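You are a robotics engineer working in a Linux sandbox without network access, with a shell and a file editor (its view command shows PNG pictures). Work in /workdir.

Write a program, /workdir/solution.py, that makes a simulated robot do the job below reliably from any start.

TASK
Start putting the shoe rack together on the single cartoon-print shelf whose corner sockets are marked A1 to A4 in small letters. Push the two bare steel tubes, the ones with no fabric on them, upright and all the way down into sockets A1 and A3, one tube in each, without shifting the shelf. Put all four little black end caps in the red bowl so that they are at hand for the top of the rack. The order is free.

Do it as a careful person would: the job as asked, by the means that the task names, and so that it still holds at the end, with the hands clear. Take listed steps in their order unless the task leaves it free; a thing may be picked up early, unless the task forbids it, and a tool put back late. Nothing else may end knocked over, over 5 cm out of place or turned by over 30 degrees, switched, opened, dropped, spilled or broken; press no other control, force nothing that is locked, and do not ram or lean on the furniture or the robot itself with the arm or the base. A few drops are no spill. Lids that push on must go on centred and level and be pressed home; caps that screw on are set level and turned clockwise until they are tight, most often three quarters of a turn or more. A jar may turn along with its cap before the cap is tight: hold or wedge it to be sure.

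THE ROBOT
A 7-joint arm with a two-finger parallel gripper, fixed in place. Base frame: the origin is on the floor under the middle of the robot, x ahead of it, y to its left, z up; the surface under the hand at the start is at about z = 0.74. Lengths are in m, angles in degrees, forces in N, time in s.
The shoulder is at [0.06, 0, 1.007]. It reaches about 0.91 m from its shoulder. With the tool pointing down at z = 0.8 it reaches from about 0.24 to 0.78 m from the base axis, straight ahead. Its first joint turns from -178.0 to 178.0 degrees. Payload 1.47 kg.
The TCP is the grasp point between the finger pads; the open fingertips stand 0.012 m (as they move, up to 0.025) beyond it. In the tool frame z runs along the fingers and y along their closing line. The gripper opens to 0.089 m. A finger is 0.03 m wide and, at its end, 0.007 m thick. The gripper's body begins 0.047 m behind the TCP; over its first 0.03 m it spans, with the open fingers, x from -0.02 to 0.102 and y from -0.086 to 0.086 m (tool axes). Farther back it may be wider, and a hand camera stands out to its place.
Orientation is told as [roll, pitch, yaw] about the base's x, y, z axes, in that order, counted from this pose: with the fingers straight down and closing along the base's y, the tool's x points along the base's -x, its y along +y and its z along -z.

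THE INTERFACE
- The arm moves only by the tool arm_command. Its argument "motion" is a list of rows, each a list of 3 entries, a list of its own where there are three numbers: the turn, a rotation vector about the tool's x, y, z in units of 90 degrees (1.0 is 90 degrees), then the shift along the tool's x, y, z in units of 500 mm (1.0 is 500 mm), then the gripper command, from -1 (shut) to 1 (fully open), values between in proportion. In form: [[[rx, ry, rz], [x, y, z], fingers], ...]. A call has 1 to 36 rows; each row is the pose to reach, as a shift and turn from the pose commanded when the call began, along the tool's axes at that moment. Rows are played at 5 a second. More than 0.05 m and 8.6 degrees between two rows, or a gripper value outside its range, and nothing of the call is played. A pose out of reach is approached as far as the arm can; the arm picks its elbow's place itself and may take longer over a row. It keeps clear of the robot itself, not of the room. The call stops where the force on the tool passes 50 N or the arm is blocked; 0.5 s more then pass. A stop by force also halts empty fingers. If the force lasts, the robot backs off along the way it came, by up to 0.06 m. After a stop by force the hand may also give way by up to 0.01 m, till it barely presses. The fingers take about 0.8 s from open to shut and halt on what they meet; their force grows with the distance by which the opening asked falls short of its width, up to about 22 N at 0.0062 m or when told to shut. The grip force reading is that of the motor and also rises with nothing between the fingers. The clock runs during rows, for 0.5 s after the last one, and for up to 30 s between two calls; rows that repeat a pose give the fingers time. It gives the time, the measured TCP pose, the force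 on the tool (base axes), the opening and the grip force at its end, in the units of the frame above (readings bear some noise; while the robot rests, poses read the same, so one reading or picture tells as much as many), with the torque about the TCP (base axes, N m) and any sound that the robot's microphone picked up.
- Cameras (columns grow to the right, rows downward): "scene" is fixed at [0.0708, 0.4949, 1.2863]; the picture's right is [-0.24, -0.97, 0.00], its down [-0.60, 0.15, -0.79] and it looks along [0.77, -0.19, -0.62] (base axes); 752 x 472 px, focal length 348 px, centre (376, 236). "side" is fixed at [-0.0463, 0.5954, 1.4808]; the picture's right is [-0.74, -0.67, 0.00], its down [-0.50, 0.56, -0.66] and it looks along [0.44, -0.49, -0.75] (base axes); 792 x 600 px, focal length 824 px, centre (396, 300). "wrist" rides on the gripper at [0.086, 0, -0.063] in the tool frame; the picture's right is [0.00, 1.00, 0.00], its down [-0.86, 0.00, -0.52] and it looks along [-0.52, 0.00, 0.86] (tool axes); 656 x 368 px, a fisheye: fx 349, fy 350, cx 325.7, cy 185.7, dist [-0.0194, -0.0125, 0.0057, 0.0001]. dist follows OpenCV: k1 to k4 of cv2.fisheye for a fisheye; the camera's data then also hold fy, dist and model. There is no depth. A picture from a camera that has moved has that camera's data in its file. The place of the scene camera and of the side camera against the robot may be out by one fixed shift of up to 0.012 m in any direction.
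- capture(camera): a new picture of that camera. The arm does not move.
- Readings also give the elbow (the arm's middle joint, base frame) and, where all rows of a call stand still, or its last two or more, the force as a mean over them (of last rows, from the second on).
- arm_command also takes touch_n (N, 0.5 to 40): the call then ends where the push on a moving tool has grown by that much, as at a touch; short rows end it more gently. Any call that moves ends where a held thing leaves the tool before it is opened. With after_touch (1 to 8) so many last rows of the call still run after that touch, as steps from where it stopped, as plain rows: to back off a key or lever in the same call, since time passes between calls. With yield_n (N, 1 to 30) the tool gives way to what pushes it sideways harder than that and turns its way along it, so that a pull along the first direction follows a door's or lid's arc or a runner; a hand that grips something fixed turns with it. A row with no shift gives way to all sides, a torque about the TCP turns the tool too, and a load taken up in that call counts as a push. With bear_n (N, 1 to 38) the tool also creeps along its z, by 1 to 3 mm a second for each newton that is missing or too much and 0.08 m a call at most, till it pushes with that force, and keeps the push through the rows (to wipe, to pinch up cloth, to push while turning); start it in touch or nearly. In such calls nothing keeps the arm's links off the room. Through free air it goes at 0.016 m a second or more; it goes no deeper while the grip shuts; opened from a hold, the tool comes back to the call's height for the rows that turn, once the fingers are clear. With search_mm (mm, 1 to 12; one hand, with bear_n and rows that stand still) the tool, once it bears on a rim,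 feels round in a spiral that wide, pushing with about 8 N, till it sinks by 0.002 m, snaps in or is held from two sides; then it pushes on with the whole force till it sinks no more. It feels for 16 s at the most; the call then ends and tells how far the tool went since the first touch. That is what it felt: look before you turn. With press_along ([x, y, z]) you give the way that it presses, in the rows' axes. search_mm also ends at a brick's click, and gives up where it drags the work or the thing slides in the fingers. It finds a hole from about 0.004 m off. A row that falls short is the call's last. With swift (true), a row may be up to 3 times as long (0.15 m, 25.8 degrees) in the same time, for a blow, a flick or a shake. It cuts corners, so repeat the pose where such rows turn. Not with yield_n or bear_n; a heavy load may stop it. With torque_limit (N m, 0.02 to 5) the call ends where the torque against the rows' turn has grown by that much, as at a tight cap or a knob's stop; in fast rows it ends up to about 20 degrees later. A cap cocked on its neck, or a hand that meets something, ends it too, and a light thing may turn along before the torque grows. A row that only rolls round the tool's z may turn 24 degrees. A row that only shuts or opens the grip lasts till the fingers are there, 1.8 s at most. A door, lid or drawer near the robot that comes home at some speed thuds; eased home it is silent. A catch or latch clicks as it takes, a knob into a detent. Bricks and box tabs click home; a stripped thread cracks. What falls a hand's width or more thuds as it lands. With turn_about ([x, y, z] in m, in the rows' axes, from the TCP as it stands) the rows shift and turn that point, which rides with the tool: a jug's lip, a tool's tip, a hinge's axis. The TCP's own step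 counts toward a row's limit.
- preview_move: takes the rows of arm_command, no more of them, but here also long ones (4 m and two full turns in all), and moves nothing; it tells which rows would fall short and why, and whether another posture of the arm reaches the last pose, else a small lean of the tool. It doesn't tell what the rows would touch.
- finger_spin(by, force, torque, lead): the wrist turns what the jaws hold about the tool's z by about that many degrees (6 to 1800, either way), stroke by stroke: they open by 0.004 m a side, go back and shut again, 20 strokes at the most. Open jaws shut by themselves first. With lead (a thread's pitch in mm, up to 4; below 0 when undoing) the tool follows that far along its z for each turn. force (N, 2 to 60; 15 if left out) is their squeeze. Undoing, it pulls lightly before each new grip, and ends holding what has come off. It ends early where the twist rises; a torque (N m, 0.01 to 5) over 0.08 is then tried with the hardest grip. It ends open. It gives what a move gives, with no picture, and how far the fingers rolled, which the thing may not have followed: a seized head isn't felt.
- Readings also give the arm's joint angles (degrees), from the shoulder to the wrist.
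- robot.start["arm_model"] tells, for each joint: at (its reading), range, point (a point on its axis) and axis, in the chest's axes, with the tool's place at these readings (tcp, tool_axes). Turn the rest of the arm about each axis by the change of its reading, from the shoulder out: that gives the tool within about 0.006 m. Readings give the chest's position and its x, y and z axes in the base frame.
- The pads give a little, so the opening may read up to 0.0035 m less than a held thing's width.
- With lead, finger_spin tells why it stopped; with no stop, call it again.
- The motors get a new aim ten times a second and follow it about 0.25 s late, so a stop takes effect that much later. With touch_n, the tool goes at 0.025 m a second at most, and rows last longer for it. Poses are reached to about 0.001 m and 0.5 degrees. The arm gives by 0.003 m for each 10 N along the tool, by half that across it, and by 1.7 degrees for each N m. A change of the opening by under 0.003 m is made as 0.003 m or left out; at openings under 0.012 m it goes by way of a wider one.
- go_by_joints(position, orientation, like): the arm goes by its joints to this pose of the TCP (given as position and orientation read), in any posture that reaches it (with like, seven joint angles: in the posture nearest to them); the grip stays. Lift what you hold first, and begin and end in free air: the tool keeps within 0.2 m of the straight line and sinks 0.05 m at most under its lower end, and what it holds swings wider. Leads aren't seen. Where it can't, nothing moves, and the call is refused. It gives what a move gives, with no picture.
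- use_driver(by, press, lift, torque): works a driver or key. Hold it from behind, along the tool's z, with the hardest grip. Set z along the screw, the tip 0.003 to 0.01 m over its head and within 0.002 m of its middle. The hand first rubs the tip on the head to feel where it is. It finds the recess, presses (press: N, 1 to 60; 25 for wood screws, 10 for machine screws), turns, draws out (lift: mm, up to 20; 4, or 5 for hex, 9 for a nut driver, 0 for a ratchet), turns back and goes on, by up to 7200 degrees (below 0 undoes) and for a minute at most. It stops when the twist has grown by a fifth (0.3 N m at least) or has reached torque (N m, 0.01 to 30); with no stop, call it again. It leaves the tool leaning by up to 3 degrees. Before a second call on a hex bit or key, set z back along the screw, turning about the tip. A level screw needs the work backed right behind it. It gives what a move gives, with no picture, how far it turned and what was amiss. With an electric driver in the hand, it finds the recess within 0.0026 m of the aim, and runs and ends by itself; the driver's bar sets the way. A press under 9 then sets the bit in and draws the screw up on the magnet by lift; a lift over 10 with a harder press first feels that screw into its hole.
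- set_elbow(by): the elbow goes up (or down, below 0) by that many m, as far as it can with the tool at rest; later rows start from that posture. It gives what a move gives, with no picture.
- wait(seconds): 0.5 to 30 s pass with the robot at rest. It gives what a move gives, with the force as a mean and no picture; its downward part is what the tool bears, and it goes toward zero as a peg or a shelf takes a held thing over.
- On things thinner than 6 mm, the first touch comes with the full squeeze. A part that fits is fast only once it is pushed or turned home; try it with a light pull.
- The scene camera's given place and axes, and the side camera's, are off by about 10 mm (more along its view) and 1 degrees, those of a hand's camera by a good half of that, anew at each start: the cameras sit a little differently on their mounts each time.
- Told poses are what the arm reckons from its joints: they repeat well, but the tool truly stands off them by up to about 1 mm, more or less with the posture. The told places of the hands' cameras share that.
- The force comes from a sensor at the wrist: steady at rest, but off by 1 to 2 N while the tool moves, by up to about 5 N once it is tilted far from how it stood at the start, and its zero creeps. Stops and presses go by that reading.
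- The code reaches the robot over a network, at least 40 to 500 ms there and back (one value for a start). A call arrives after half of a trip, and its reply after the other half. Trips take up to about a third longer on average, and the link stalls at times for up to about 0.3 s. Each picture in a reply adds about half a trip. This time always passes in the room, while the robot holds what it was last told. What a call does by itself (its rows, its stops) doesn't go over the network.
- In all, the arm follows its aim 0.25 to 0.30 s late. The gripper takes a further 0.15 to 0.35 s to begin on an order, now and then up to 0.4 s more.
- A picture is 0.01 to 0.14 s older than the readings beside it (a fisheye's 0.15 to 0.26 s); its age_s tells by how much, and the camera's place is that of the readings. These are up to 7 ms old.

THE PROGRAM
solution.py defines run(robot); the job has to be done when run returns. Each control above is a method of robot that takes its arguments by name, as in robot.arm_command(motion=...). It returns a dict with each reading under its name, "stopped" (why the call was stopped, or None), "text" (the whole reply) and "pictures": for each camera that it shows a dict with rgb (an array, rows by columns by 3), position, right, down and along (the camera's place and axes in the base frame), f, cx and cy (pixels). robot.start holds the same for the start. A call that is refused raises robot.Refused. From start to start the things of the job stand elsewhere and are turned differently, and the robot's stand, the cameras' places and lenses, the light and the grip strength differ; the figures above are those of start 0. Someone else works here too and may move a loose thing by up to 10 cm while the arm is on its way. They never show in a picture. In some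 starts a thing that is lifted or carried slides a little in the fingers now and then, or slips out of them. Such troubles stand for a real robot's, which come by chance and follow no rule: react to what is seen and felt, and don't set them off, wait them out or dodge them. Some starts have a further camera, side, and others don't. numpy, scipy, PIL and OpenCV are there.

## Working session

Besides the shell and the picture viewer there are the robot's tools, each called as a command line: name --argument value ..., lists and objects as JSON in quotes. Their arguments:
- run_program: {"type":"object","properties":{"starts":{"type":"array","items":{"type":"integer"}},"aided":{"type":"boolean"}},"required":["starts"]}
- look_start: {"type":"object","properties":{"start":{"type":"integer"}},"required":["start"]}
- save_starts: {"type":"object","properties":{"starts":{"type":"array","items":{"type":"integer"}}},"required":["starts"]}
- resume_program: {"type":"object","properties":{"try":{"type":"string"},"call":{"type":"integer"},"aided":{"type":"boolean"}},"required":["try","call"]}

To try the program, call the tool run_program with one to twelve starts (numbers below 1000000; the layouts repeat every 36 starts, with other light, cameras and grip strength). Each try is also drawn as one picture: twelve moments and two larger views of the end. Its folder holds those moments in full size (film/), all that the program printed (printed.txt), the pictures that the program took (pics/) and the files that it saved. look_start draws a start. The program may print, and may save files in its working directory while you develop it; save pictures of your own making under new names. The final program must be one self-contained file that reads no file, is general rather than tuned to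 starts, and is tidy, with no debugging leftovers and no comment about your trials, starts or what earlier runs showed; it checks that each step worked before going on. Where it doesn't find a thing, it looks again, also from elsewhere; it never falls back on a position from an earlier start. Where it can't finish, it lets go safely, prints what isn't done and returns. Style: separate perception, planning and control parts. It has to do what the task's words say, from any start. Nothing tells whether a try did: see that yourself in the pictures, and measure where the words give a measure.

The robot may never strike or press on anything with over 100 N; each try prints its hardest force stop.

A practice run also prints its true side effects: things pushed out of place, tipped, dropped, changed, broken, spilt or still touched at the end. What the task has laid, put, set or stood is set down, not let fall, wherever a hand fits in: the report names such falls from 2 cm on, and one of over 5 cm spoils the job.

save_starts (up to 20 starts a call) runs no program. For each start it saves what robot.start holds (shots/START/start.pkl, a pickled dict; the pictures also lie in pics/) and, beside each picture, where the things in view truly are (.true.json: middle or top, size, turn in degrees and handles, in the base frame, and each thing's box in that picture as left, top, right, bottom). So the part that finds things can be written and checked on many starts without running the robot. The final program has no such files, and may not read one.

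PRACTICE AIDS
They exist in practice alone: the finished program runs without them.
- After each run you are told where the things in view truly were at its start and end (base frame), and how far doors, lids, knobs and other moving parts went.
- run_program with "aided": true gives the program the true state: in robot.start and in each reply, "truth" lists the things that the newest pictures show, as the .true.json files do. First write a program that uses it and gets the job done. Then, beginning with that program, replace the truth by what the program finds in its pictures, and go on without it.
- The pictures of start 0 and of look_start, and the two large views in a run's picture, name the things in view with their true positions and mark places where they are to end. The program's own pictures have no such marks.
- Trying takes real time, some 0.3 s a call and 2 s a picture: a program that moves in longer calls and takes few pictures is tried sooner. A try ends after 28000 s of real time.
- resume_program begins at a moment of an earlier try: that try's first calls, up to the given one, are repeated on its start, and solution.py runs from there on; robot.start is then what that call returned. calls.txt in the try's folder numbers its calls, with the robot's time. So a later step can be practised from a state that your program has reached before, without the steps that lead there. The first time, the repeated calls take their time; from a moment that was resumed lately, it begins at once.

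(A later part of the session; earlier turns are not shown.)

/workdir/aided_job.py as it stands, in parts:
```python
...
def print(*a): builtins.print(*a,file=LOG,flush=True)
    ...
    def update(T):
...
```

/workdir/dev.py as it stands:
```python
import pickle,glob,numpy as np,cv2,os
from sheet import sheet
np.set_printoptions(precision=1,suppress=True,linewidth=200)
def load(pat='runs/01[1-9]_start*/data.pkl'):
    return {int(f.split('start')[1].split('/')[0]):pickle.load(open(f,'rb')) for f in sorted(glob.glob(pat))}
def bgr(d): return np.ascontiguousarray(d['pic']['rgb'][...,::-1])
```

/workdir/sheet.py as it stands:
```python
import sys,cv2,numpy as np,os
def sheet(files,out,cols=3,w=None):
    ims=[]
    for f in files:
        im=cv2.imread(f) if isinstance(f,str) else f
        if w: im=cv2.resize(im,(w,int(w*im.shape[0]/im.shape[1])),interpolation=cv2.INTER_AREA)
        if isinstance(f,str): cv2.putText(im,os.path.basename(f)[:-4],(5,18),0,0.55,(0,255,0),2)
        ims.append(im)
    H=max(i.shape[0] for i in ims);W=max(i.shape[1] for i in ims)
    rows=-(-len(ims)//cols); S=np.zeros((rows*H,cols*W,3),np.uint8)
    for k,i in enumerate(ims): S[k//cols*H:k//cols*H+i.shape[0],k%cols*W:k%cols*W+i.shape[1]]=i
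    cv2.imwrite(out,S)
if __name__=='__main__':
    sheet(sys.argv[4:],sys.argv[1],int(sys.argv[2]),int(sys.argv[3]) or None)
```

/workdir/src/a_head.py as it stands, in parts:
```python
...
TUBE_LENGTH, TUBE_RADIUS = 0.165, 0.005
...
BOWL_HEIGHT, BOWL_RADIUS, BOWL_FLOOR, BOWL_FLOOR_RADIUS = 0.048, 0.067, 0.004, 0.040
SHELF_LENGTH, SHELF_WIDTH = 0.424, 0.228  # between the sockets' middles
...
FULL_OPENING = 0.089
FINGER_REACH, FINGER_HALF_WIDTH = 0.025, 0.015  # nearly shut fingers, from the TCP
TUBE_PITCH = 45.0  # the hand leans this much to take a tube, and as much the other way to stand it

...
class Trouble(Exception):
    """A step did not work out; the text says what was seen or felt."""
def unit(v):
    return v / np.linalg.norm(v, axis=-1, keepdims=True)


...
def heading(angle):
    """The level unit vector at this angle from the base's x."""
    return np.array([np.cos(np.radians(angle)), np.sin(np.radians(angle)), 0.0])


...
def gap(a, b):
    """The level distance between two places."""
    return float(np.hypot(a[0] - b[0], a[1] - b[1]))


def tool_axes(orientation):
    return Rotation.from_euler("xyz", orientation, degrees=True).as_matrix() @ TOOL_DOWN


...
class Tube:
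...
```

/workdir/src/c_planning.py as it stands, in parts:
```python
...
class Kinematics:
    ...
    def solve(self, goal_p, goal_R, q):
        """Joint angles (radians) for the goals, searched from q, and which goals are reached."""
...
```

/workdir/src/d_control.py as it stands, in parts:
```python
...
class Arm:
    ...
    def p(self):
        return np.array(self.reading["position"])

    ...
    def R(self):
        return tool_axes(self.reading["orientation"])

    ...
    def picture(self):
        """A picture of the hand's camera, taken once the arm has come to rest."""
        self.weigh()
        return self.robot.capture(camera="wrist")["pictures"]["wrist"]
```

View /workdir/view/a.png

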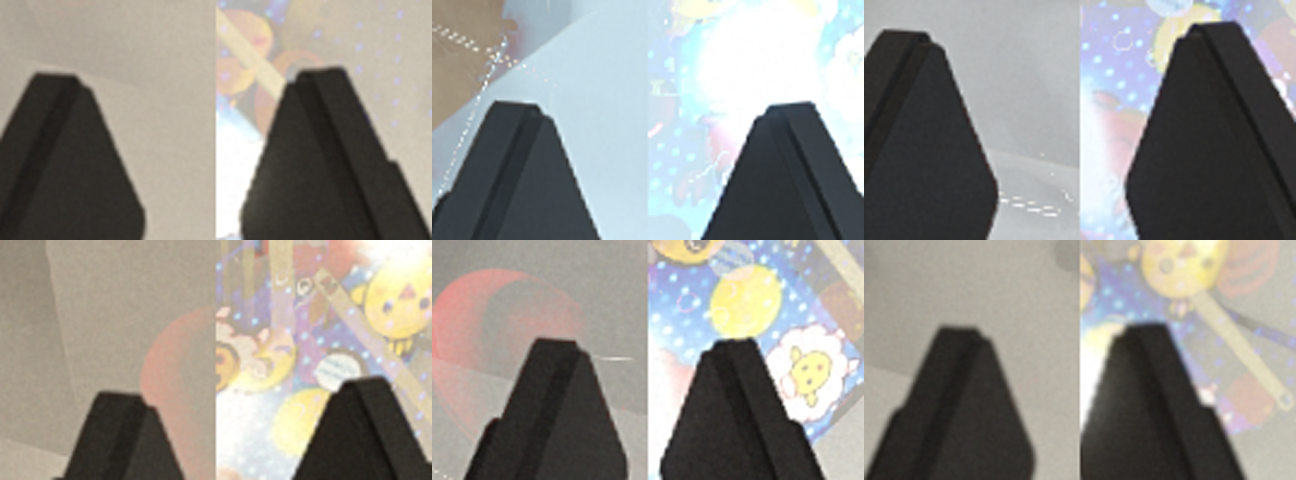

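View /workdir/view/b.png

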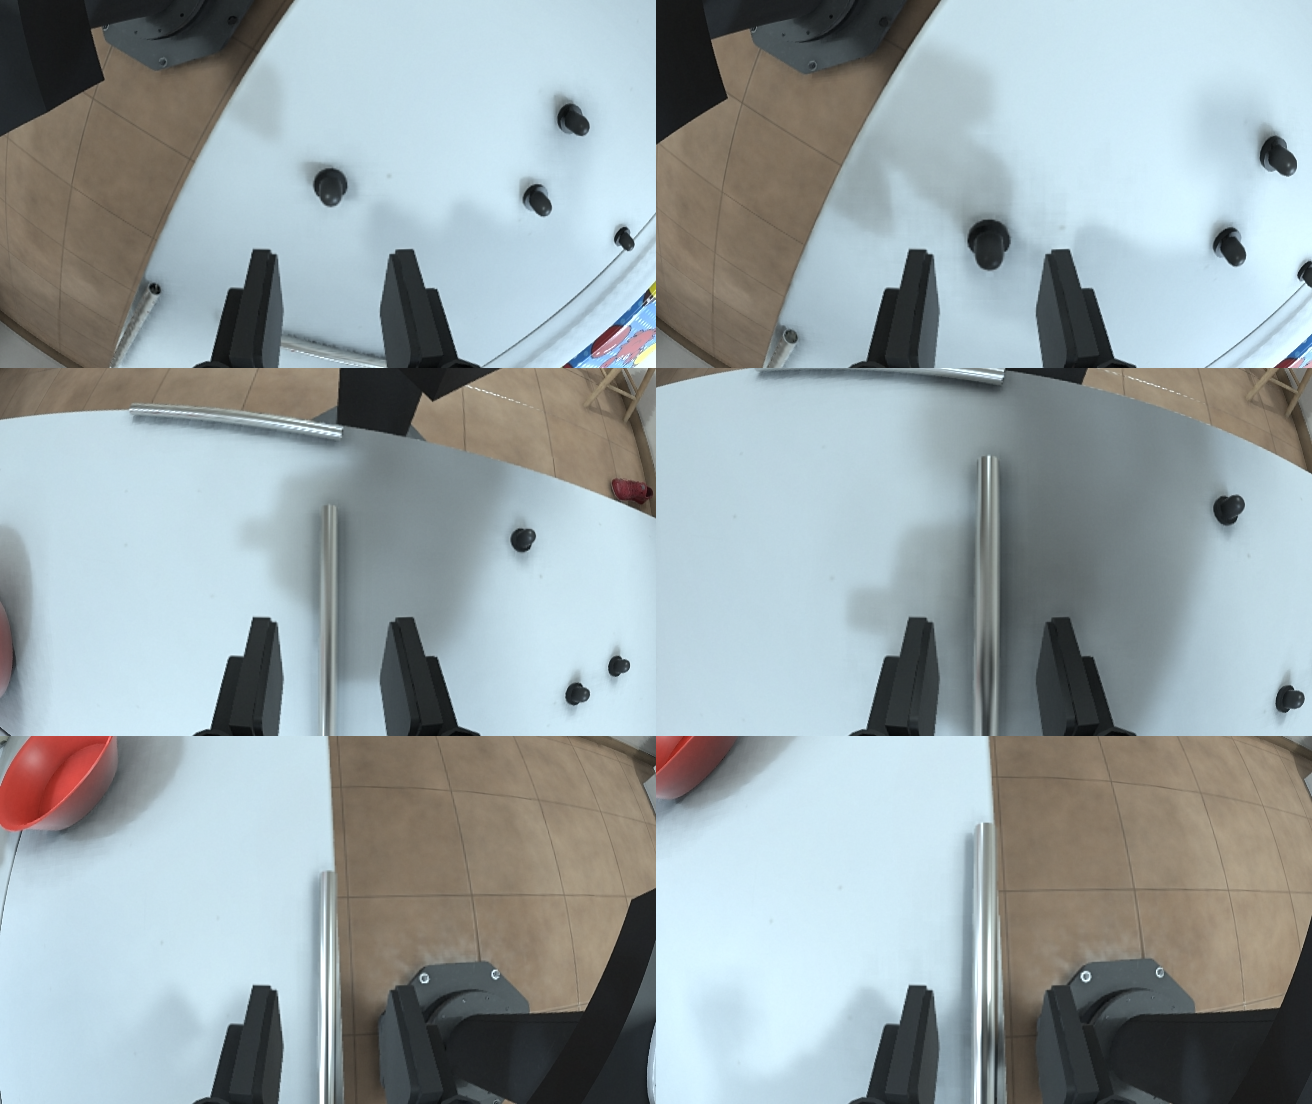

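```bash
cd /workdir; cat > /tmp/t.py <<'E'
import sys; sys.path.insert(0,'/workdir')
from dev import *
exec(open('src/a_head.py').read())
D=load(); MO=pickle.load(open('view/mounts.pkl','rb'))
def rays(p,uv):
    K=np.array([[p['f'],0,p['cx']],[0,p['fy'],p['cy']],[0,0,1]])
    n=cv2.fisheye.undistortPoints(np.array(uv,float).reshape(-1,1,2),K,np.array(p['dist']))[:,0]
    return unit(np.column_stack([n,np.ones(len(n))]))
def tips(pics):
    g=np.max([cv2.GaussianBlur(p.max(2).astype(np.float32),(0,0),.7) for p in pics],0)
    level=np.median(g[200:240,100:556])
    lab,n=ndimage.label(g<.45*level); out=[]
    for half in (slice(0,328),slice(328,656)):
        k=np.bincount(lab[-5,half])[1:].argmax()+1
        r,c=np.nonzero(lab==k); top=r.min(); col=c[r<=top+4].mean()
        dark=np.median(g[r,c])
        prof=ndimage.map_coordinates(g,np.meshgrid(np.arange(top-4,top+5,.1),col+np.arange(-3,4),indexing='ij'),order=1).mean(1)
        row=top-4+.1*np.sum(prof>(prof[0]+prof[-1])/2)
        cols=col+np.arange(-16,16.01,.1)
        pr=ndimage.map_coordinates(g,np.meshgrid(row+np.arange(3,7),cols,indexing='ij'),order=1).mean(0)
        n=len(pr)//2
        l=np.sum(pr[:n]>(pr[0]+pr[n])/2); rr=np.sum(pr[n:]>(pr[-1]+pr[n])/2)
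        out.append((col+.05*(l-rr),row))
    return np.array(out)
for s,S in D.items():
    V=[d for d in S['data'] if d['tag']=='survey']; d=V[0]; p=d['pic']
    uv=tips([v['pic']['rgb'] for v in V])
    T=tool_axes(d['reading']['orientation']); C=T.T@np.column_stack([p['right'],p['down'],p['along']]); t=T.T@(p['position']-np.array(d['reading']['position']))
    x=MO[s]; r=rays(p,uv)@(Rotation.from_rotvec(x[3:]).as_matrix()@C).T; c=t+x[:3]
    X=c+r*((.0124-c[2])/r[:,2])[:,None]
    # finger only
    P=np.array([[.0135,-.048,.0124],[.0135,.048,.0124]]); r0=rays(p,uv)@C.T
    A=sum(np.eye(3)-np.outer(a,a) for a in r0); b=sum((np.eye(3)-np.outer(a,a))@q for a,q in zip(r0,P))
    print(s,uv.ravel(),X.ravel()*1e3,d['reading']['gripper_width'],'| finger',(np.linalg.solve(A,b)-t)*1e3,'ba',x[:3]*1e3)
E
python3 /tmp/t.py
```

```text
0 [152.7 260.3 483.7 258.1] [ 13.6 -51.1  12.4  13.9  49.8  12.4] 0.0889 | finger [-7.9  3.2  7.2] ba [-4.3  3.9  3.7]
1 [163.9 272.  499.3 272.6] [ 13.7 -48.   12.4  13.3  50.9  12.4] 0.0888 | finger [-4.5 -3.2 10.7] ba [-3.1 -3.1  8.4]
11 [145.9 242.3 495.9 238.9] [ 13.  -50.7  12.4  12.9  48.3  12.4] 0.0888 | finger [-16.1   2.7   7.2] ba [-14.6   0.9   5.4]
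13 [179.2 293.  501.9 287. ] [ 12.4 -50.1  12.4  12.2  48.7  12.4] 0.089 | finger [ 3.1 -4.4 11.9] ba [ 3.7 -5.   9.5]
2 [175.5 243.7 478.4 245.6] [ 13.6 -50.4  12.4  13.7  48.7  12.4] 0.0887 | finger [-3.3  0.4 -3.1] ba [-1.2 -1.4 -6. ]
5 [175.2 255.2 489.3 254.6] [ 12.6 -48.3  12.4  12.3  50.7  12.4] 0.0888 | finger [-2.6 -3.4  2.2] ba [-1.5 -2.3  0. ]
6 [181.1 270.8 475.4 270.9] [ 11.9 -51.6  12.4  11.5  52.3  12.4] 0.089 | finger [ 4.1 -1.  -0.3] ba [ 9.1 -0.6 -6. ]
9 [169.6 265.9 466.7 264.1] [ 13.6 -48.7  12.4  13.8  51.1  12.4] 0.0888 | finger [ 2.3  1.8 -0.5] ba [ 5.2  2.6 -3.9]
```

```bash
cd /workdir; for s in 2 3 5 7; do echo == $s; cut -c1-130 runs/010_start$s/log.txt | sed 's/np.float64//g' | awk '{printf "%s\n",$0}' | head -24; done
```

```text
== 2
tube [348. 421. 745.] 89.0 cost 0.2 89.0 0.032
  hop [ 46.8   2.8  -0.4 115.7 -24.9  78.2  16.8] [ 38.    2.9   8.5 115.6 -25.2  78.3  16.9] None
    grip 21.0 [-6.6  0.6 26.9] tilt 2 yaw 89.0 [0.74, 0.75] w 0.0099 27.8
    lift 24.0 [-7.1  0.1 27. ] tilt 2 yaw 89.0 [0.81, 0.82] w 0.0099 27.9
   stand A1 1.1 315.0
    hop 27.0 [-6.9  0.2 26.9] tilt 36 yaw 140.0 [0.813, 0.863] w 0.0099 28.0
    hop 29.9 [-6.7  0.9 26.7] tilt 72 yaw -171.0 [0.805, 0.926] w 0.0099 28.0
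  hop [ 16.    0.2  -0.1 137.  -71.9  37.9 -66.2] [ 24.7   0.3  -8.7 136.8 -71.4  38.2 -66.6] None
    hop 33.0 [-7.6  0.3 27.5] tilt 90 yaw 22.0 [0.809, 0.974] w 0.0099 28.4
    socket 33.0 [-7.6  0.3 27.5] tilt 90 yaw 18.0 [0.809, 0.974] w 0.0099 28.4
    [24.7, 0.3, -8.7, 136.8, -71.4, 38.2, -66.6]
    over 35.2 [-7.3 -0.2 27.1] tilt 90 yaw 19.0 [0.782, 0.947] w 0.0099 28.0
    pushed True [571.7  33.3 758.6] [-0.3  0.  -0.6]
    home 42.0 [-8.2  0.2 25.5] tilt 89 yaw -1.0 [0.761, 0.926] w 0.0099 27.8
tube [242. 225. 745.] -82.0 cost 0.6 98.0 0.032
  hop [ 42.9  -1.1   0.3 138.5 -49.7  58.5  12.7] [ 36.3  -0.8   7.  138.3 -49.5  58.8  12.7] None
    grip 62.9 [-6.5  0.8 26.8] tilt 1 yaw -82.0 [0.74, 0.75] w 0.0099 28.0
    lift 65.8 [-6.8  0.1 27.1] tilt 1 yaw -83.0 [0.81, 0.821] w 0.0099 27.8
   stand A3 0.6 -5.0
    hop 68.9 [-6.1 -0.2 27.6] tilt 38 yaw -16.0 [0.803, 0.872] w 0.0099 28.3
    hop 71.9 [-7.3 -0.2 26.6] tilt 71 yaw 43.0 [0.798, 0.931] w 0.0099 28.1
    hop 74.9 [-8.2  0.1 26.9] tilt 94 yaw 1.0 [0.809, 0.974] w 0.0099 28.0
    socket 74.9 [-8.9  0.1 26.2] tilt 94 yaw 1.0 [0.809, 0.974] w 0.0099 28.0
    [59.2, 24.0, -7.0, 106.8, -62.0, 36.8, -78.5]
== 3
tube [350. 382. 745.] 90.0 cost 1.7 90.0 0.032
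    grip 17.3 [13.3 -0.2 49.2] tilt 1 yaw 90.0 [0.74, 0.75] w 0.0099 25.5
    lift 19.5 [13.7  0.  49. ] tilt 1 yaw 90.0 [0.809, 0.819] w 0.0099 25.6
   stand A1 0.6 35.0
    hop 21.2 [13.1 -1.4 49.3] tilt 45 yaw 67.0 [0.773, 0.881] w 0.0099 25.9
    hop 22.9 [12.9 -1.  49.7] tilt 78 yaw 22.0 [0.776, 0.935] w 0.0099 26.2
    hop 24.5 [13.5 -1.2 49.5] tilt 92 yaw -136.0 [0.808, 0.973] w 0.0099 26.0
    socket 24.5 [13.5 -1.2 49.5] tilt 92 yaw -136.0 [0.808, 0.973] w 0.0099 26.0
    [-2.4, -6.1, -2.9, 140.0, 71.3, 31.8, 76.0]
    over 29.2 [13.  -0.8 49.7] tilt 92 yaw -135.0 [0.782, 0.948] w 0.0099 25.5
    pushed True [572.8  33.8 759. ] [ 0.4 -0.4  0.7]
    home 35.4 [14.6 -0.6 47.7] tilt 90 yaw -62.0 [0.76, 0.925] w 0.0099 25.9
tube [278. 307. 745.] 81.0 cost 0.6 81.0 0.032
    grip 52.8 [-7.7 -0.2 27.5] tilt 1 yaw 81.0 [0.74, 0.75] w 0.0099 25.7
    lift 54.9 [-7.7 -0.7 27.2] tilt 2 yaw 81.0 [0.809, 0.819] w 0.0099 25.5
   stand A3 0.6 -5.0
    hop 57.4 [-10.    0.1  26.1] tilt 38 yaw 149.0 [0.798, 0.873] w 0.0099 26.1
    hop 59.9 [-10.1  -0.7  26.6] tilt 70 yaw -145.0 [0.798, 0.931] w 0.0099 25.4
    hop 62.5 [-9.7 -0.6 26.7] tilt 95 yaw 177.0 [0.809, 0.975] w 0.0099 25.8
    socket 62.5 [-9.7 -0.6 26.7] tilt 95 yaw 177.0 [0.809, 0.975] w 0.0099 25.8
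    [59.2, 23.8, -7.0, 107.1, -62.3, 36.7, -78.5]
    over 63.9 [-9.6 -0.6 26.2] tilt 95 yaw 177.0 [0.782, 0.947] w 0.0099 26.1
RIM
== 5
tube [490. 371. 745.] 135.0 cost 0.0 135.0 0.032
    grip 17.9 [-7.5  0.8 27.5] tilt 1 yaw 136.0 [0.74, 0.75] w 0.0101 28.1
    lift 20.4 [-7.5 -0.2 27.9] tilt 1 yaw 136.0 [0.809, 0.819] w 0.0101 27.4
   stand A3 0.7 -20.0
    hop 21.8 [-7.3  0.7 27.7] tilt 1 yaw 136.0 [0.809, 0.819] w 0.0101 27.7
    hop 24.3 [-8.3 -0.6 27.6] tilt 41 yaw -161.0 [0.808, 0.866] w 0.0101 27.9
    hop 26.9 [-7.4 -1.2 26.9] tilt 76 yaw -108.0 [0.799, 0.932] w 0.0101 28.3
  hop [ 69.8   6.9  -2.6 129.8 -79.6  25.5 -72.9] [ 62.5   7.    5.1 129.7 -80.2  26.4 -72.9] None
    hop 29.5 [-5.3 -1.  26.3] tilt 93 yaw -152.0 [0.807, 0.972] w 0.0101 28.1
    hop 31.2 [-5.1  0.  26.1] tilt 93 yaw -149.0 [0.807, 0.972] w 0.0101 27.6
    socket 31.2 [-5.1  0.  26.1] tilt 93 yaw -149.0 [0.807, 0.972] w 0.0101 27.6
    [73.7, 22.9, -7.9, 109.5, -67.3, 24.2, -84.9]
    over 35.0 [-4.4 -0.6 25.8] tilt 93 yaw -148.0 [0.782, 0.947] w 0.0101 28.3
RIM
== 7
tube [561. 380. 745.] -92.0 cost 0.0 -92.0 0.032
    grip 13.5 [-6.4  0.5 27.2] tilt 1 yaw -92.0 [0.74, 0.75] w 0.0099 28.1
    lift 16.1 [-8.3  0.8 26.4] tilt 2 yaw -92.0 [0.807, 0.823] w 0.0099 27.6
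   stand A3 0.1 -5.0
    hop 17.7 [-6.8  1.  26.2] tilt 2 yaw -92.0 [0.807, 0.824] w 0.0099 27.9
    hop 19.8 [-8.   0.4 26.1] tilt 32 yaw -70.0 [0.789, 0.88] w 0.0099 28.0
    hop 22.0 [-8.7  0.6 26.5] tilt 63 yaw -53.0 [0.786, 0.936] w 0.0099 27.8
    hop 24.2 [-8.9 -0.2 26.8] tilt 93 yaw 177.0 [0.81, 0.975] w 0.0099 28.0
    hop 26.1 [-9.2  0.2 25.8] tilt 93 yaw -179.0 [0.81, 0.975] w 0.0099 27.9
    socket 26.1 [-8.5  0.2 26.5] tilt 93 yaw -179.0 [0.81, 0.975] w 0.0099 27.9
    [54.8, 35.4, -12.2, 91.7, -52.7, 31.1, -92.1]
    over 31.9 [-8.3  0.2 26.2] tilt 93 yaw -179.0 [0.782, 0.948] w 0.0099 27.3
RIM
```

```bash
cd /workdir; cat > src/b1_view.py <<'E'

# ------------------------------------------------------------------------------------------------
# Perception
# ------------------------------------------------------------------------------------------------

class View:
    """A picture of the hand's fisheye camera, with the hand's pose and opening at the time."""

    def __init__(self, picture, hand_p, hand_R, opening, offset=np.zeros(3)):
        self.rgb = picture["rgb"].astype(np.float32)
        self.hand_p, self.hand_R, self.opening = hand_p, hand_R, opening
        self.told = np.array(picture["position"])
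        self.offset = offset  # of the camera from its told place, in the tool frame
        self.axes = np.column_stack([picture["right"], picture["down"], picture["along"]])
        self.lens = np.array([[picture["f"], 0, picture["cx"]], [0, picture["fy"], picture["cy"]], [0, 0, 1]])
        self.dist = np.array(picture["dist"], float)

    @property
    def eye(self):
        return self.told + self.hand_R @ self.offset

    def from_tool(self, points):
        return self.hand_p + points @ self.hand_R.T

    def project(self, points):
        local = (points - self.eye) @ self.axes
        radius = np.hypot(local[..., 0], local[..., 1]) + 1e-12
        angle = np.arctan2(radius, local[..., 2])
        bent = angle * (1 + angle ** 2 * np.polyval(self.dist[::-1], angle ** 2))
        return local[..., :2] * (bent / radius)[..., None] * np.diag(self.lens)[:2] + self.lens[:2, 2]

    def rays(self, pixels):
        pixels = np.asarray(pixels, float)
        flat = cv2.fisheye.undistortPoints(pixels.reshape(-1, 1, 2), self.lens, self.dist)[:, 0]
        rays = unit(np.column_stack([flat, np.ones(len(flat))]) @ self.axes.T)
        return rays.reshape(*pixels.shape[:-1], 3)

    def hit(self, pixels, z):
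        """Where the pixels' rays meet the level z."""
        rays = self.rays(pixels)
        return self.eye + rays * (z - self.eye[2]) / rays[..., 2:]

    def free(self):
        """A mask of the pixels that the fingers don't hide."""
        mask = np.ones(self.rgb.shape[:2], np.uint8)
        reach = finger_reach(self.opening) + 0.002
        for side in (-1, 1):
            corners = [(x, side * (self.opening / 2 + y), z) for x in (-0.018, 0.017)
                       for y, z in ((-0.002, reach), (0.011, reach), (-0.002, -0.03), (0.03, -0.03))]
            hull = cv2.convexHull(self.project(self.from_tool(np.array(corners))).astype(np.int32))
            cv2.fillConvexPoly(mask, hull, 0)
        return mask

    def sample(self, points, image=None):
        """The colours (or another image's values) at a grid of places."""
        pixels = self.project(points).astype(np.float32)
        return cv2.remap(self.rgb if image is None else image, pixels[..., 0], pixels[..., 1],
                         cv2.INTER_LINEAR, borderValue=0)


class Chart:
    """A view redrawn to scale on a level plane; columns run along the yaw, rows to its right."""

    def __init__(self, view, middle, half, step, yaw=0.0):
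        self.middle, self.step = middle, step
        self.basis = step * np.array([heading(yaw), heading(yaw - 90)])
        self.centre = np.round(np.array(half) / step)
        columns, rows = np.meshgrid(*(np.arange(2 * n + 1) for n in self.centre))
        self.places = self.place(np.dstack([columns, rows]))
        self.rgb = view.sample(self.places)
        self.seen = view.sample(self.places, view.free().astype(np.float32)) > 0.99

    def place(self, cell):
        return self.middle + (np.asarray(cell) - self.centre) @ self.basis


def finger_reach(opening):
    """How far the fingertips stand beyond the TCP; they swing back as they open."""
    return float(np.interp(opening, [0.03, 0.045, FULL_OPENING], [FINGER_REACH, 0.0237, 0.0124]))


def camera_offset(views):
    """The camera's offset from its told place, by where the open fingertips show in the views."""
    bright = np.max([cv2.GaussianBlur(view.rgb.max(2), (0, 0), 0.7) for view in views], 0)
    height, width = bright.shape
    parts = ndimage.label(bright < 0.45 * np.median(bright[height // 2:]))[0]
    view, normal, moment = views[0], np.zeros((3, 3)), np.zeros(3)
    for side, foot in zip((-1, 1), np.array_split(parts[-5], 2)):
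        if not foot.any():
            raise Trouble("the fingers don't show in the pictures")
        rows, columns = np.nonzero(parts == np.bincount(foot[foot > 0]).argmax())
        pixel = np.array([columns[rows <= rows.min() + 4].mean(), rows.min()])
        ray = view.rays(pixel)
        across = np.eye(3) - np.outer(ray, ray)
        normal += across
        moment += across @ view.from_tool(OPEN_FINGERTIP * [1, side, 1])
    offset = view.hand_R.T @ (np.linalg.solve(normal, moment) - view.told)
    if np.linalg.norm(offset) > 0.03:
        raise Trouble("the fingers don't show where they belong")
    return offset
E
python3 - <<'E'
s=open('/workdir/src/a_head.py').read()
s=s.replace('''TUBE_PITCH = 45.0''','''OPEN_FINGERTIP = np.array([0.013, 0.0496, 0.0124])  # the corner that the camera sees, in the tool frame
CAMERA = np.array([0.086, 0.0, -0.063])
TUBE_PITCH = 45.0''')
open('/workdir/src/a_head.py','w').write(s)
E
cat >> dev.py <<'E'
def build():
    g={}
    exec(''.join(open(f).read() for f in sorted(glob.glob('/workdir/src/[ab]*.py'))),g); return g
def views(S,G):
    V=[]
    for d in S['data']:
        r=d['reading']; v=G['View'](d['pic'],np.array(r['position']),G['tool_axes'](r['orientation']),r['gripper_width']); v.tag=d['tag']; v.extra=d['extra']; V.append(v)
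    off=G['camera_offset']([v for v in V if v.tag=='survey'])
    for v in V: v.offset=off
    return V
def truth(S,name): return [t for t in S['things'] if name in t['name']]
def u8(a): return np.ascontiguousarray(np.clip(a,0,255).astype(np.uint8)[...,::-1]) if a.ndim==3 else cv2.cvtColor(np.clip(a,0,255).astype(np.uint8),cv2.COLOR_GRAY2BGR)
E
cat > /tmp/t.py <<'E'
import sys; sys.path.insert(0,'/workdir')
from dev import *
G=build(); globals().update(G); D=load(); ims=[]
for s,S in D.items():
    V=views(S,G); print(s,V[0].offset*1e3)
    C=[Chart(v,np.array([.5,.25,.745]),(.6,.45),.0025,-90) for v in V if v.tag=='survey']
    W=np.array([c.seen*(.45/np.linalg.norm(c.places-v.eye,axis=2))**40 for c,v in zip(C,V)])
    M=(np.array([c.rgb for c in C])*W[...,None]).sum(0)/(W.sum(0)[...,None]+1e-30)
    ims.append(u8(M))
sheet(ims[:6],'view/a.png',3)
E
python3 /tmp/t.py
```

```text
0 [-6.2  3.2  5.3]
1 [-3.1 -3.2  9. ]
11 [-14.6   2.8   5.2]
13 [ 5.1 -4.5 10.3]
2 [-1.3  0.3 -5.2]
5 [-0.9 -3.4  0.2]
6 [ 5.9 -1.1 -2.4]
9 [ 4.1  1.8 -2.4]
```

View /workdir/view/a.png

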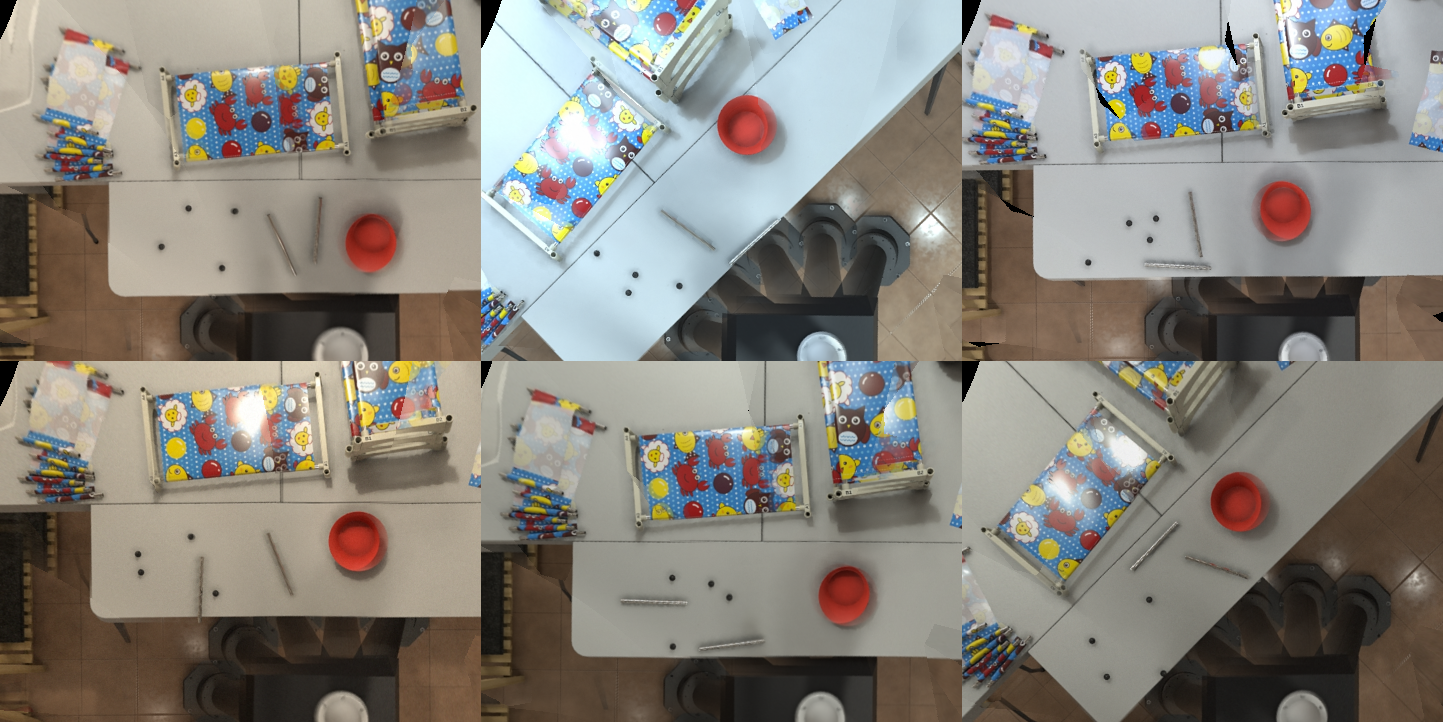

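```bash
cd /workdir; cat > /tmp/t.py <<'E'
import sys; sys.path.insert(0,'/workdir')
from dev import *
G=build(); globals().update(G); D=load(); ims=[]
for s,c,h in ((5,(.172,.349),.05),(1,(.346,.174),.11),(13,(.38,.352),.11)):
    V=views(D[s],G)
    for v in V[1:6]:
        ims.append(u8(Chart(v,np.array([*c,.745]),(h,h),h/130,-90).rgb))
sheet(ims,'view/a.png',5)
E
python3 /tmp/t.py; python3 - <<'E'
import sys; sys.path.insert(0,'/workdir')
import json,glob,numpy as np
for s in range(18):
    th={}
    for f in glob.glob(f'/workdir/shots/{s}/pics/*.true.json'):
        for t in json.load(open(f))['things']: th[(t['name'],tuple(t.get('centre',t.get('top'))))]=t
    a=[t for (n,c),t in th.items() if 'A1' in n]
    if not a: continue
    a=a[0]; y=np.radians(a['yaw']-5); R=np.array([[np.cos(y),np.sin(y)],[-np.sin(y),np.cos(y)]]); o=np.array(a['top'][:2])
    print(s,' '.join(f"{n.split()[-1][0]}{np.round(R@(np.array(c[:2])-o)*1e3).astype(int).tolist()}" for (n,c),t in sorted(th.items()) if n in('end cap','short steel tube','plastic bowl')).replace(', ',','))
E
```

```text
0 c[-293,311] c[-237,463] c[-149,280] c[-141,394] b[-208,-61] t[-234,164] t[-197,75]
1 c[-222,358] c[-300,255] c[-202,314] c[-95,345] b[-136,-142] t[-352,44] t[-214,141]
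2 c[-333,338] c[-210,197] c[-176,243] c[-161,341] b[-185,-95] t[-328,191] t[-222,387]
3 c[-253,457] c[-251,346] c[-127,345] c[-120,488] b[-147,-49] t[-292,273] t[-220,348]
4 c[-226,392] c[-213,277] c[-151,287] c[-75,440] b[-195,61] t[-330,312] t[-293,337]
5 c[-257,499] c[-351,391] c[-167,460] c[-197,286] b[-186,-40] t[-260,109] t[-111,182]
6 c[-300,305] c[-285,453] c[-155,480] c[-154,329] b[-203,1] t[-242,230] t[-99,369]
7 c[-286,414] c[-246,269] c[-224,441] c[-207,349] b[-146,-7] t[-254,157] t[-109,346]
8 c[-297,195] c[-264,378] c[-213,307] c[-205,401] b[-166,-132] t[-293,133] t[-138,228]
9 c[-314,283] c[-293,372] c[-207,303] c[-189,384] b[-107,-127] t[-281,120] t[-122,258]
10 c[-324,299] c[-312,375] c[-237,377] c[-176,250] b[-222,-98] t[-330,131] t[-215,124]
11 c[-320,454] c[-265,299] c[-222,351] c[-211,283] b[-178,-36] t[-331,230] t[-226,185]
12 c[-328,303] c[-272,364] c[-232,504] c[-203,312] b[-159,31] t[-199,193] t[-105,317]
13 c[-300,280] c[-245,468] c[-199,475] c[-156,342] b[-161,-71] t[-290,318] t[-225,121]
14 c[-337,440] c[-295,330] c[-228,270] c[-216,372] b[-164,-63] t[-342,294] t[-166,145]
15 c[-349,294] c[-309,417] c[-232,474] c[-201,340] b[-241,-9] t[-254,172] t[-184,111]
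16 c[-207,448] c[-188,250] c[-168,345] c[-73,429] b[-158,-49] t[-237,190] t[-103,286]
17 c[-314,374] c[-265,267] c[-225,247] c[-219,305] b[-201,-138] t[-285,30] t[-274,179]
```

View /workdir/view/a.png

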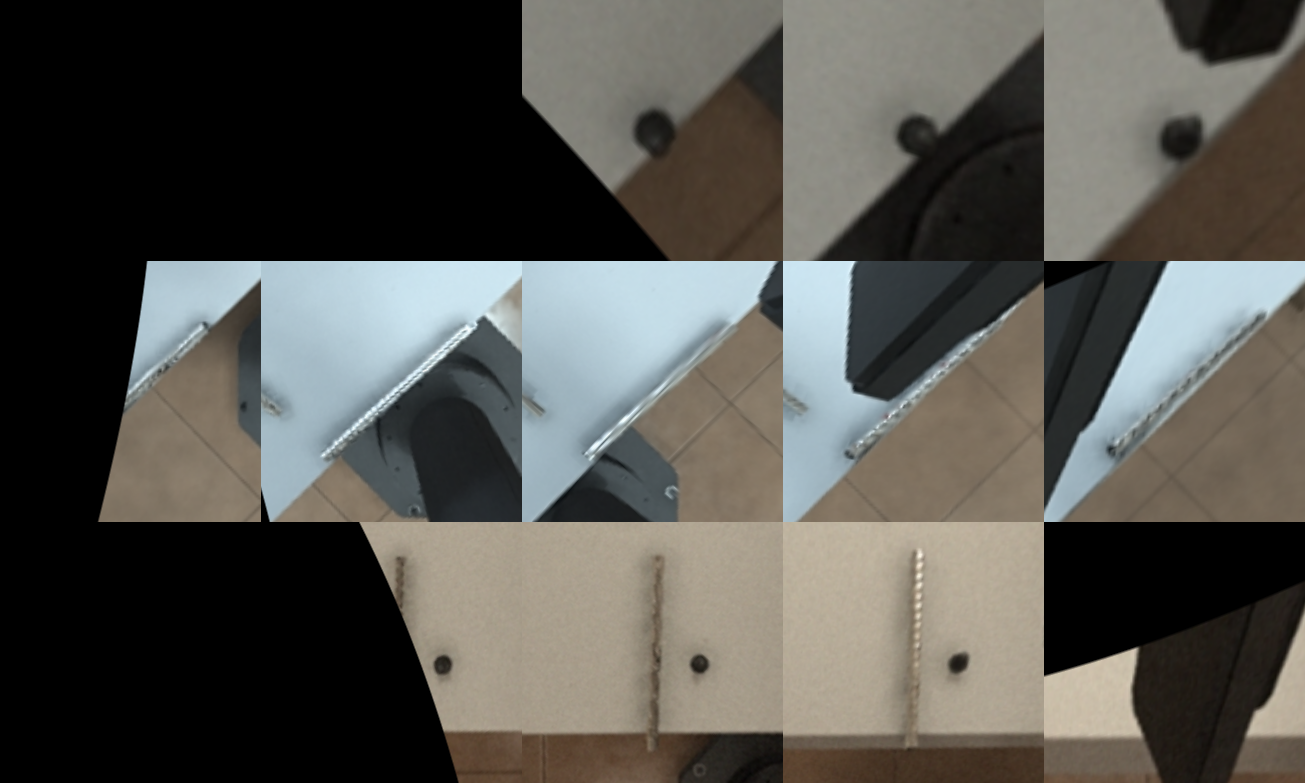

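```bash
cd /workdir; python3 - <<'E'
s=open('src/b1_view.py').read()
a=s.index('    def sample(self'); b=s.index('def finger_reach')
s=s[:a]+'''    def brightness(self):
        return self.rgb.mean(2)

    def colour(self):
        """1 where the colour is strong, as on the print and the bowl."""
        rgb = cv2.GaussianBlur(self.rgb, (0, 0), 1.0)
        return ramp(np.ptp(rgb, axis=2) / (rgb.max(2) + 20), 0.35, 0.5)

    def redness(self):
        red, green, blue = cv2.split(cv2.GaussianBlur(self.rgb, (0, 0), 0.8))
        return ramp((red - np.maximum(green, blue)) / (red + 10), 0.2, 0.45)

    def slopes(self):
        """The change of brightness from pixel to pixel, as a share of the brightness about."""
        grey = cv2.GaussianBlur(self.brightness(), (0, 0), 0.7)
        level = cv2.GaussianBlur(grey, (0, 0), 6) + 25
        return np.dstack([cv2.Sobel(grey, -1, 1 - k, k) / (8 * level) for k in (0, 1)])

    def roughness(self):
        """1 at fine detail, 0 on plain surfaces and soft shadows."""
        slope = cv2.GaussianBlur(np.linalg.norm(self.slopes(), axis=2), (0, 0), 0.8)
        grain = np.percentile(slope, 25)
        return ramp(slope, 2 * grain + 0.004, 2 * grain + 0.024)


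class Chart:
    """Views redrawn to scale on a level plane; columns run along the yaw, rows to its right."""

    def __init__(self, views, middle, half, step, yaw=0.0):
        self.views, self.middle, self.step, self.yaw = views, middle, step, yaw
        self.basis = step * np.array([heading(yaw), heading(yaw - 90)])
        self.centre = np.round(np.array(half) / step)
        self.places = self.place(np.dstack(np.meshgrid(*(np.arange(2 * n + 1) for n in self.centre))))
        self.pixels = [view.project(self.places).astype(np.float32) for view in views]
        weights = np.array([cv2.remap(view.free(), pixels, None, cv2.INTER_NEAREST)
                            * np.linalg.norm(self.places - view.eye, axis=2) ** -14
                            for view, pixels in zip(views, self.pixels)])
        self.seen = weights.any(0).astype(np.float32)
        self.weights = (weights / (weights.sum(0) + 1e-12)).astype(np.float32)

    def place(self, cell):
        return self.middle + (np.asarray(cell) - self.centre) @ self.basis

    def draw(self, feature):
        """A feature of the views, such as View.redness, on the chart; the nearest view counts most."""
        return sum(weight * cv2.remap(feature(view), pixels, None, cv2.INTER_LINEAR, borderMode=cv2.BORDER_REPLICATE)
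                   for view, pixels, weight in zip(self.views, self.pixels, self.weights))

    def ring(self, image, inner, outer):
        """The mean of an image in a ring round each cell."""
        n = int(outer / self.step) + 1
        radius = np.hypot(*np.mgrid[-n:n + 1, -n:n + 1])
        kernel = np.clip(np.minimum(radius - inner / self.step + 1, outer / self.step - radius + 0.5), 0, 1)
        return cv2.filter2D(image, -1, kernel / kernel.sum(), borderType=cv2.BORDER_CONSTANT)

    def around(self, image, radius, count=16):
        """For each cell, the image's values at a radius in so many directions."""
        return np.array([shifted(image, *(radius / self.step * heading(angle)[:2]))
                         for angle in np.arange(count) * 360 / count])

    def peaks(self, score, least, apart):
        """The local bests of a score as (score, place, cell), the best first."""
        size = 2 * int(apart / self.step) + 1
        cells = np.argwhere((score >= least) & (score == ndimage.maximum_filter(score, size)))
        found = []
        for cell in sorted(map(tuple, cells), key=lambda cell: -score[cell]):
            if all(gap(self.places[cell], place) > apart for _, place, _ in found):
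                found.append((float(score[cell]), self.places[cell], cell))
        return found

    def best_turn(self, images, turns, judge):
        """For each cell, the best score of an oblong pattern and the yaw that gives it.

        judge(mean) scores the pattern; mean(k, length, width, along, across) is the mean of
        image k in a box that lies so far from the cell along the pattern and across it.
        """
        rows, columns = self.seen.shape
        best, yaws = np.full((rows, columns), -np.inf), np.zeros((rows, columns))
        for turn in turns:
            matrix = cv2.getRotationMatrix2D(tuple(self.centre), -float(turn), 1.0)
            extent = np.abs(matrix[:, :2]) @ self.centre
            matrix[:, 2] += np.ceil(extent) - self.centre
            size = tuple((2 * np.ceil(extent) + 1).astype(int))
            turned = [cv2.warpAffine(image, matrix, size) for image in images]

            def mean(k, length, width, along=0.0, across=0.0):
                box = [2 * int(side / self.step / 2) + 1 for side in (length, width)]
                return shifted(cv2.blur(turned[k], box, borderType=cv2.BORDER_CONSTANT),
                               round(along / self.step), round(across / self.step))

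            score = cv2.warpAffine(judge(mean), matrix, (columns, rows),
                                   flags=cv2.INTER_LINEAR | cv2.WARP_INVERSE_MAP)
            yaws[score > best] = self.yaw + turn
            best = np.maximum(best, score)
        return best, yaws


def ramp(x, low, high):
    return np.clip((x - low) / (high - low), 0.0, 1.0).astype(np.float32)


def shifted(image, right, down):
    """Each cell gets the value that lies so many cells to its right and below it."""
    return cv2.warpAffine(image, np.array([[1.0, 0, -right], [0, 1.0, -down]]), image.shape[::-1])


'''+s[b:]
open('src/b1_view.py','w').write(s)
E
cat > src/b2_find.py <<'E'


def find_caps(chart):
    """Small black spots with plain, brighter ground round most of them, as (score, place)."""
    bright = chart.draw(View.brightness)
    plain = chart.seen * (1 - np.maximum(chart.draw(View.colour), chart.draw(View.roughness)))
    inner = chart.ring(bright + 255 * (1 - chart.seen), 0.0, 0.0055) + 5
    contrast = ramp(chart.around(chart.ring(bright, 0.0, 0.002), 0.015) / inner, 1.3, 2.3)
    score = (contrast * chart.around(chart.ring(plain, 0.0, 0.003), 0.02)).mean(0)
    return [(s, place) for s, place, _ in chart.peaks(score, 0.25, 0.014)]


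def find_tubes(chart, turns=range(0, 180, 3)):
    """Strips of fine detail of a tube's size with plain ground about them, as (score, tube)."""
    length, width = TUBE_LENGTH, 2 * TUBE_RADIUS

    def judge(mean):
        thirds = [mean(0, length / 3, width, k * length / 3) for k in (-1, 0, 1)]
        flanks = [mean(0, length, width, 0.0, k * 0.014) for k in (-1, 1)]
        ends = [mean(0, 0.03, width, k * (length / 2 + 0.018)) for k in (-1, 1)]
        return (np.min(thirds, 0) + np.mean(thirds, 0)) / 2 - np.mean(flanks, 0) - np.mean(ends, 0)

    score, yaws = chart.best_turn([chart.draw(View.roughness) + 0.5 * (1 - chart.seen)], turns, judge)
    return [(s, Tube(place, yaws[cell])) for s, place, cell in chart.peaks(score, 0.15, 0.014)]


def find_bowl(chart):
    """The best red disc of the bowl's size as (score, middle), on a chart at the rim's height."""
    red = chart.seen * (2 * chart.draw(View.redness) - 1)
    edge = chart.ring(red, BOWL_RADIUS - 0.007, BOWL_RADIUS) - chart.ring(red, BOWL_RADIUS, BOWL_RADIUS + 0.007)
    score = edge / 2 * (chart.ring(red, 0.0, BOWL_RADIUS) > 0.1)
    return [(s, place) for s, place, _ in chart.peaks(score, 0.15, BOWL_RADIUS)]


def find_shelves(chart):
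    """Oblongs of print of one shelf's size with plain ground about them, as (score, middle, yaw)."""
    length, width = SHELF_LENGTH - 0.06, SHELF_WIDTH - 0.03

    def judge(mean):
        sides = [mean(0, length, 0.03, 0.0, k * (width / 2 + 0.015)) for k in (-1, 1)]
        ends = [mean(0, 0.04, width, k * (length / 2 + 0.02)) for k in (-1, 1)]
        return mean(0, length, width) - np.mean(sides, 0) - np.mean(ends, 0)

    score, yaws = chart.best_turn([chart.draw(View.colour)], range(0, 180, 2), judge)
    return [(s, place, yaws[cell]) for s, place, cell in chart.peaks(score, 0.15, 0.1)]
E
cat > t_survey.py <<'E'
from dev import *
import time,sys
G=build(); globals().update(G); D=load(); ims=[]
for s,S in D.items():
    if len(sys.argv)>1 and str(s) not in sys.argv[1:]: continue
    V=[v for v in views(S,G) if v.tag=='survey']; t0=time.time()
    C=Chart(V,np.array([.42,.27,.745]),(.5,.62),.002); t1=time.time()
    def err(p,name):
        T=truth(S,name); return round(min(gap(p,t.get('centre',t.get('top'))) for t in T)*1e3)
    caps=find_caps(C); t2=time.time(); tubes=find_tubes(C); t3=time.time()
    B=Chart(V,np.array([.42,.27,.788]),(.6,.7),.003); bowl=find_bowl(B)
    H=Chart(V,np.array([.5,.27,.772]),(.6,.7),.005); sh=find_shelves(H); t4=time.time()
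    a=truth(S,'A1')[0]; mid=np.array(a['top'])+.212*heading(a['yaw']+90)+.114*heading(a['yaw'])
    print(s,'caps',[(round(c,2),err(p,'end cap')) for c,p in caps[:7]])
    print('   tubes',[(round(c,2),err(t.p,'short steel'),int(t.yaw)) for c,t in tubes[:4]],[t['yaw']%180 for t in truth(S,'short steel')])
    print('   bowl',[(round(c,2),err(p,'bowl')) for c,p in bowl[:2]],'shelf',[(round(c,2),round(gap(p,mid)*1e3),int(y-a['yaw']-90)) for c,p,y in sh[:3]],np.diff([t0,t1,t2,t3,t4]))
    ims.append(u8(C.draw(View.roughness)*255))
sheet(ims[:6],'view/a.png',3)
E
python3 t_survey.py
```

```text
0 caps [(0.99, 4), (0.97, 1), (0.96, 2), (0.93, 6), (0.59, 354), (0.54, 648), (0.48, 164)]
   tubes [(0.58, 367, 96), (0.49, 352, 93), (0.48, 672, 90), (0.45, 764, 105)] [23.0, 175.0]
   bowl [(0.61, 6)] shelf [(0.44, 7, 1), (0.21, 438, 19), (0.21, 347, -5)] [0.3 0.4 1.8 0.8]
1 caps [(0.95, 6), (0.95, 11), (0.93, 4), (0.93, 9), (0.86, 273), (0.84, 330), (0.7, 436)]
   tubes [(0.49, 535, 132), (0.46, 330, 0), (0.44, 433, 45), (0.43, 346, 3)] [55.0, 133.0]
   bowl [(0.75, 7)] shelf [(0.27, 475, -100), (0.22, 506, 32), (0.21, 338, -20)] [0.2 0.5 2.1 0.8]
11 caps [(0.99, 8), (0.97, 5), (0.96, 1), (0.95, 4), (0.69, 518), (0.53, 806), (0.42, 414)]
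   tubes [(0.46, 558, 93), (0.46, 460, 0), (0.44, 288, 84), (0.44, 379, 3)] [9.0, 86.0]
   bowl [(0.67, 4)] shelf [(0.34, 16, -1), (0.28, 430, 15), (0.21, 385, 41)] [0.2 0.4 1.7 0.9]
13 caps [(0.99, 5), (0.99, 5), (0.99, 6), (0.98, 3), (0.74, 385), (0.69, 711), (0.42, 454)]
   tubes [(0.69, 4, 177), (0.58, 504, 90), (0.55, 3, 21), (0.47, 449, 93)] [178.0, 21.0]
   bowl [(0.62, 3)] shelf [(0.23, 103, -59), (0.21, 380, 15), (0.2, 391, -87)] [0.2 0.4 1.8 0.7]
2 caps [(0.96, 3), (0.95, 2), (0.94, 3), (0.93, 3), (0.69, 386), (0.68, 474), (0.56, 357)]
   tubes [(0.55, 494, 84), (0.48, 210, 3), (0.48, 556, 87), (0.44, 7, 90)] [89.0, 98.0]
   bowl [(0.65, 2)] shelf [(0.43, 5, -1), (0.24, 439, 9), (0.21, 459, 57)] [0.2 0.4 1.7 0.7]
5 caps [(0.99, 7), (0.98, 6), (0.98, 5), (0.84, 203), (0.79, 529), (0.78, 386), (0.57, 2)]
   tubes [(0.53, 463, 42), (0.53, 458, 132), (0.51, 4, 138), (0.51, 428, 141)] [135.0, 72.0]
   bowl [(0.66, 3)] shelf [(0.27, 450, -64), (0.22, 300, -84), (0.16, 14, 0)] [0.2 0.4 1.7 0.8]
6 caps [(1.0, 4), (0.99, 6), (0.99, 4), (0.98, 5), (0.72, 499), (0.48, 425), (0.46, 823)]
   tubes [(0.54, 591, 93), (0.54, 9, 102), (0.49, 0, 75), (0.49, 511, 90)] [103.0, 76.0]
   bowl [(0.64, 2)] shelf [(0.33, 11, -1), (0.29, 434, 13), (0.21, 393, 39)] [0.2 0.4 1.7 0.7]
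9 caps [(0.99, 4), (0.98, 4), (0.98, 5), (0.98, 3), (0.52, 689), (0.41, 442), (0.37, 529)]
   tubes [(0.55, 617, 93), (0.5, 457, 90), (0.46, 429, 93), (0.45, 9, 66)] [65.0, 175.0]
   bowl [(0.64, 4)] shelf [(0.34, 10, -1), (0.21, 416, 35), (0.2, 426, 11)] [0.2 0.4 1.7 0.7]
```

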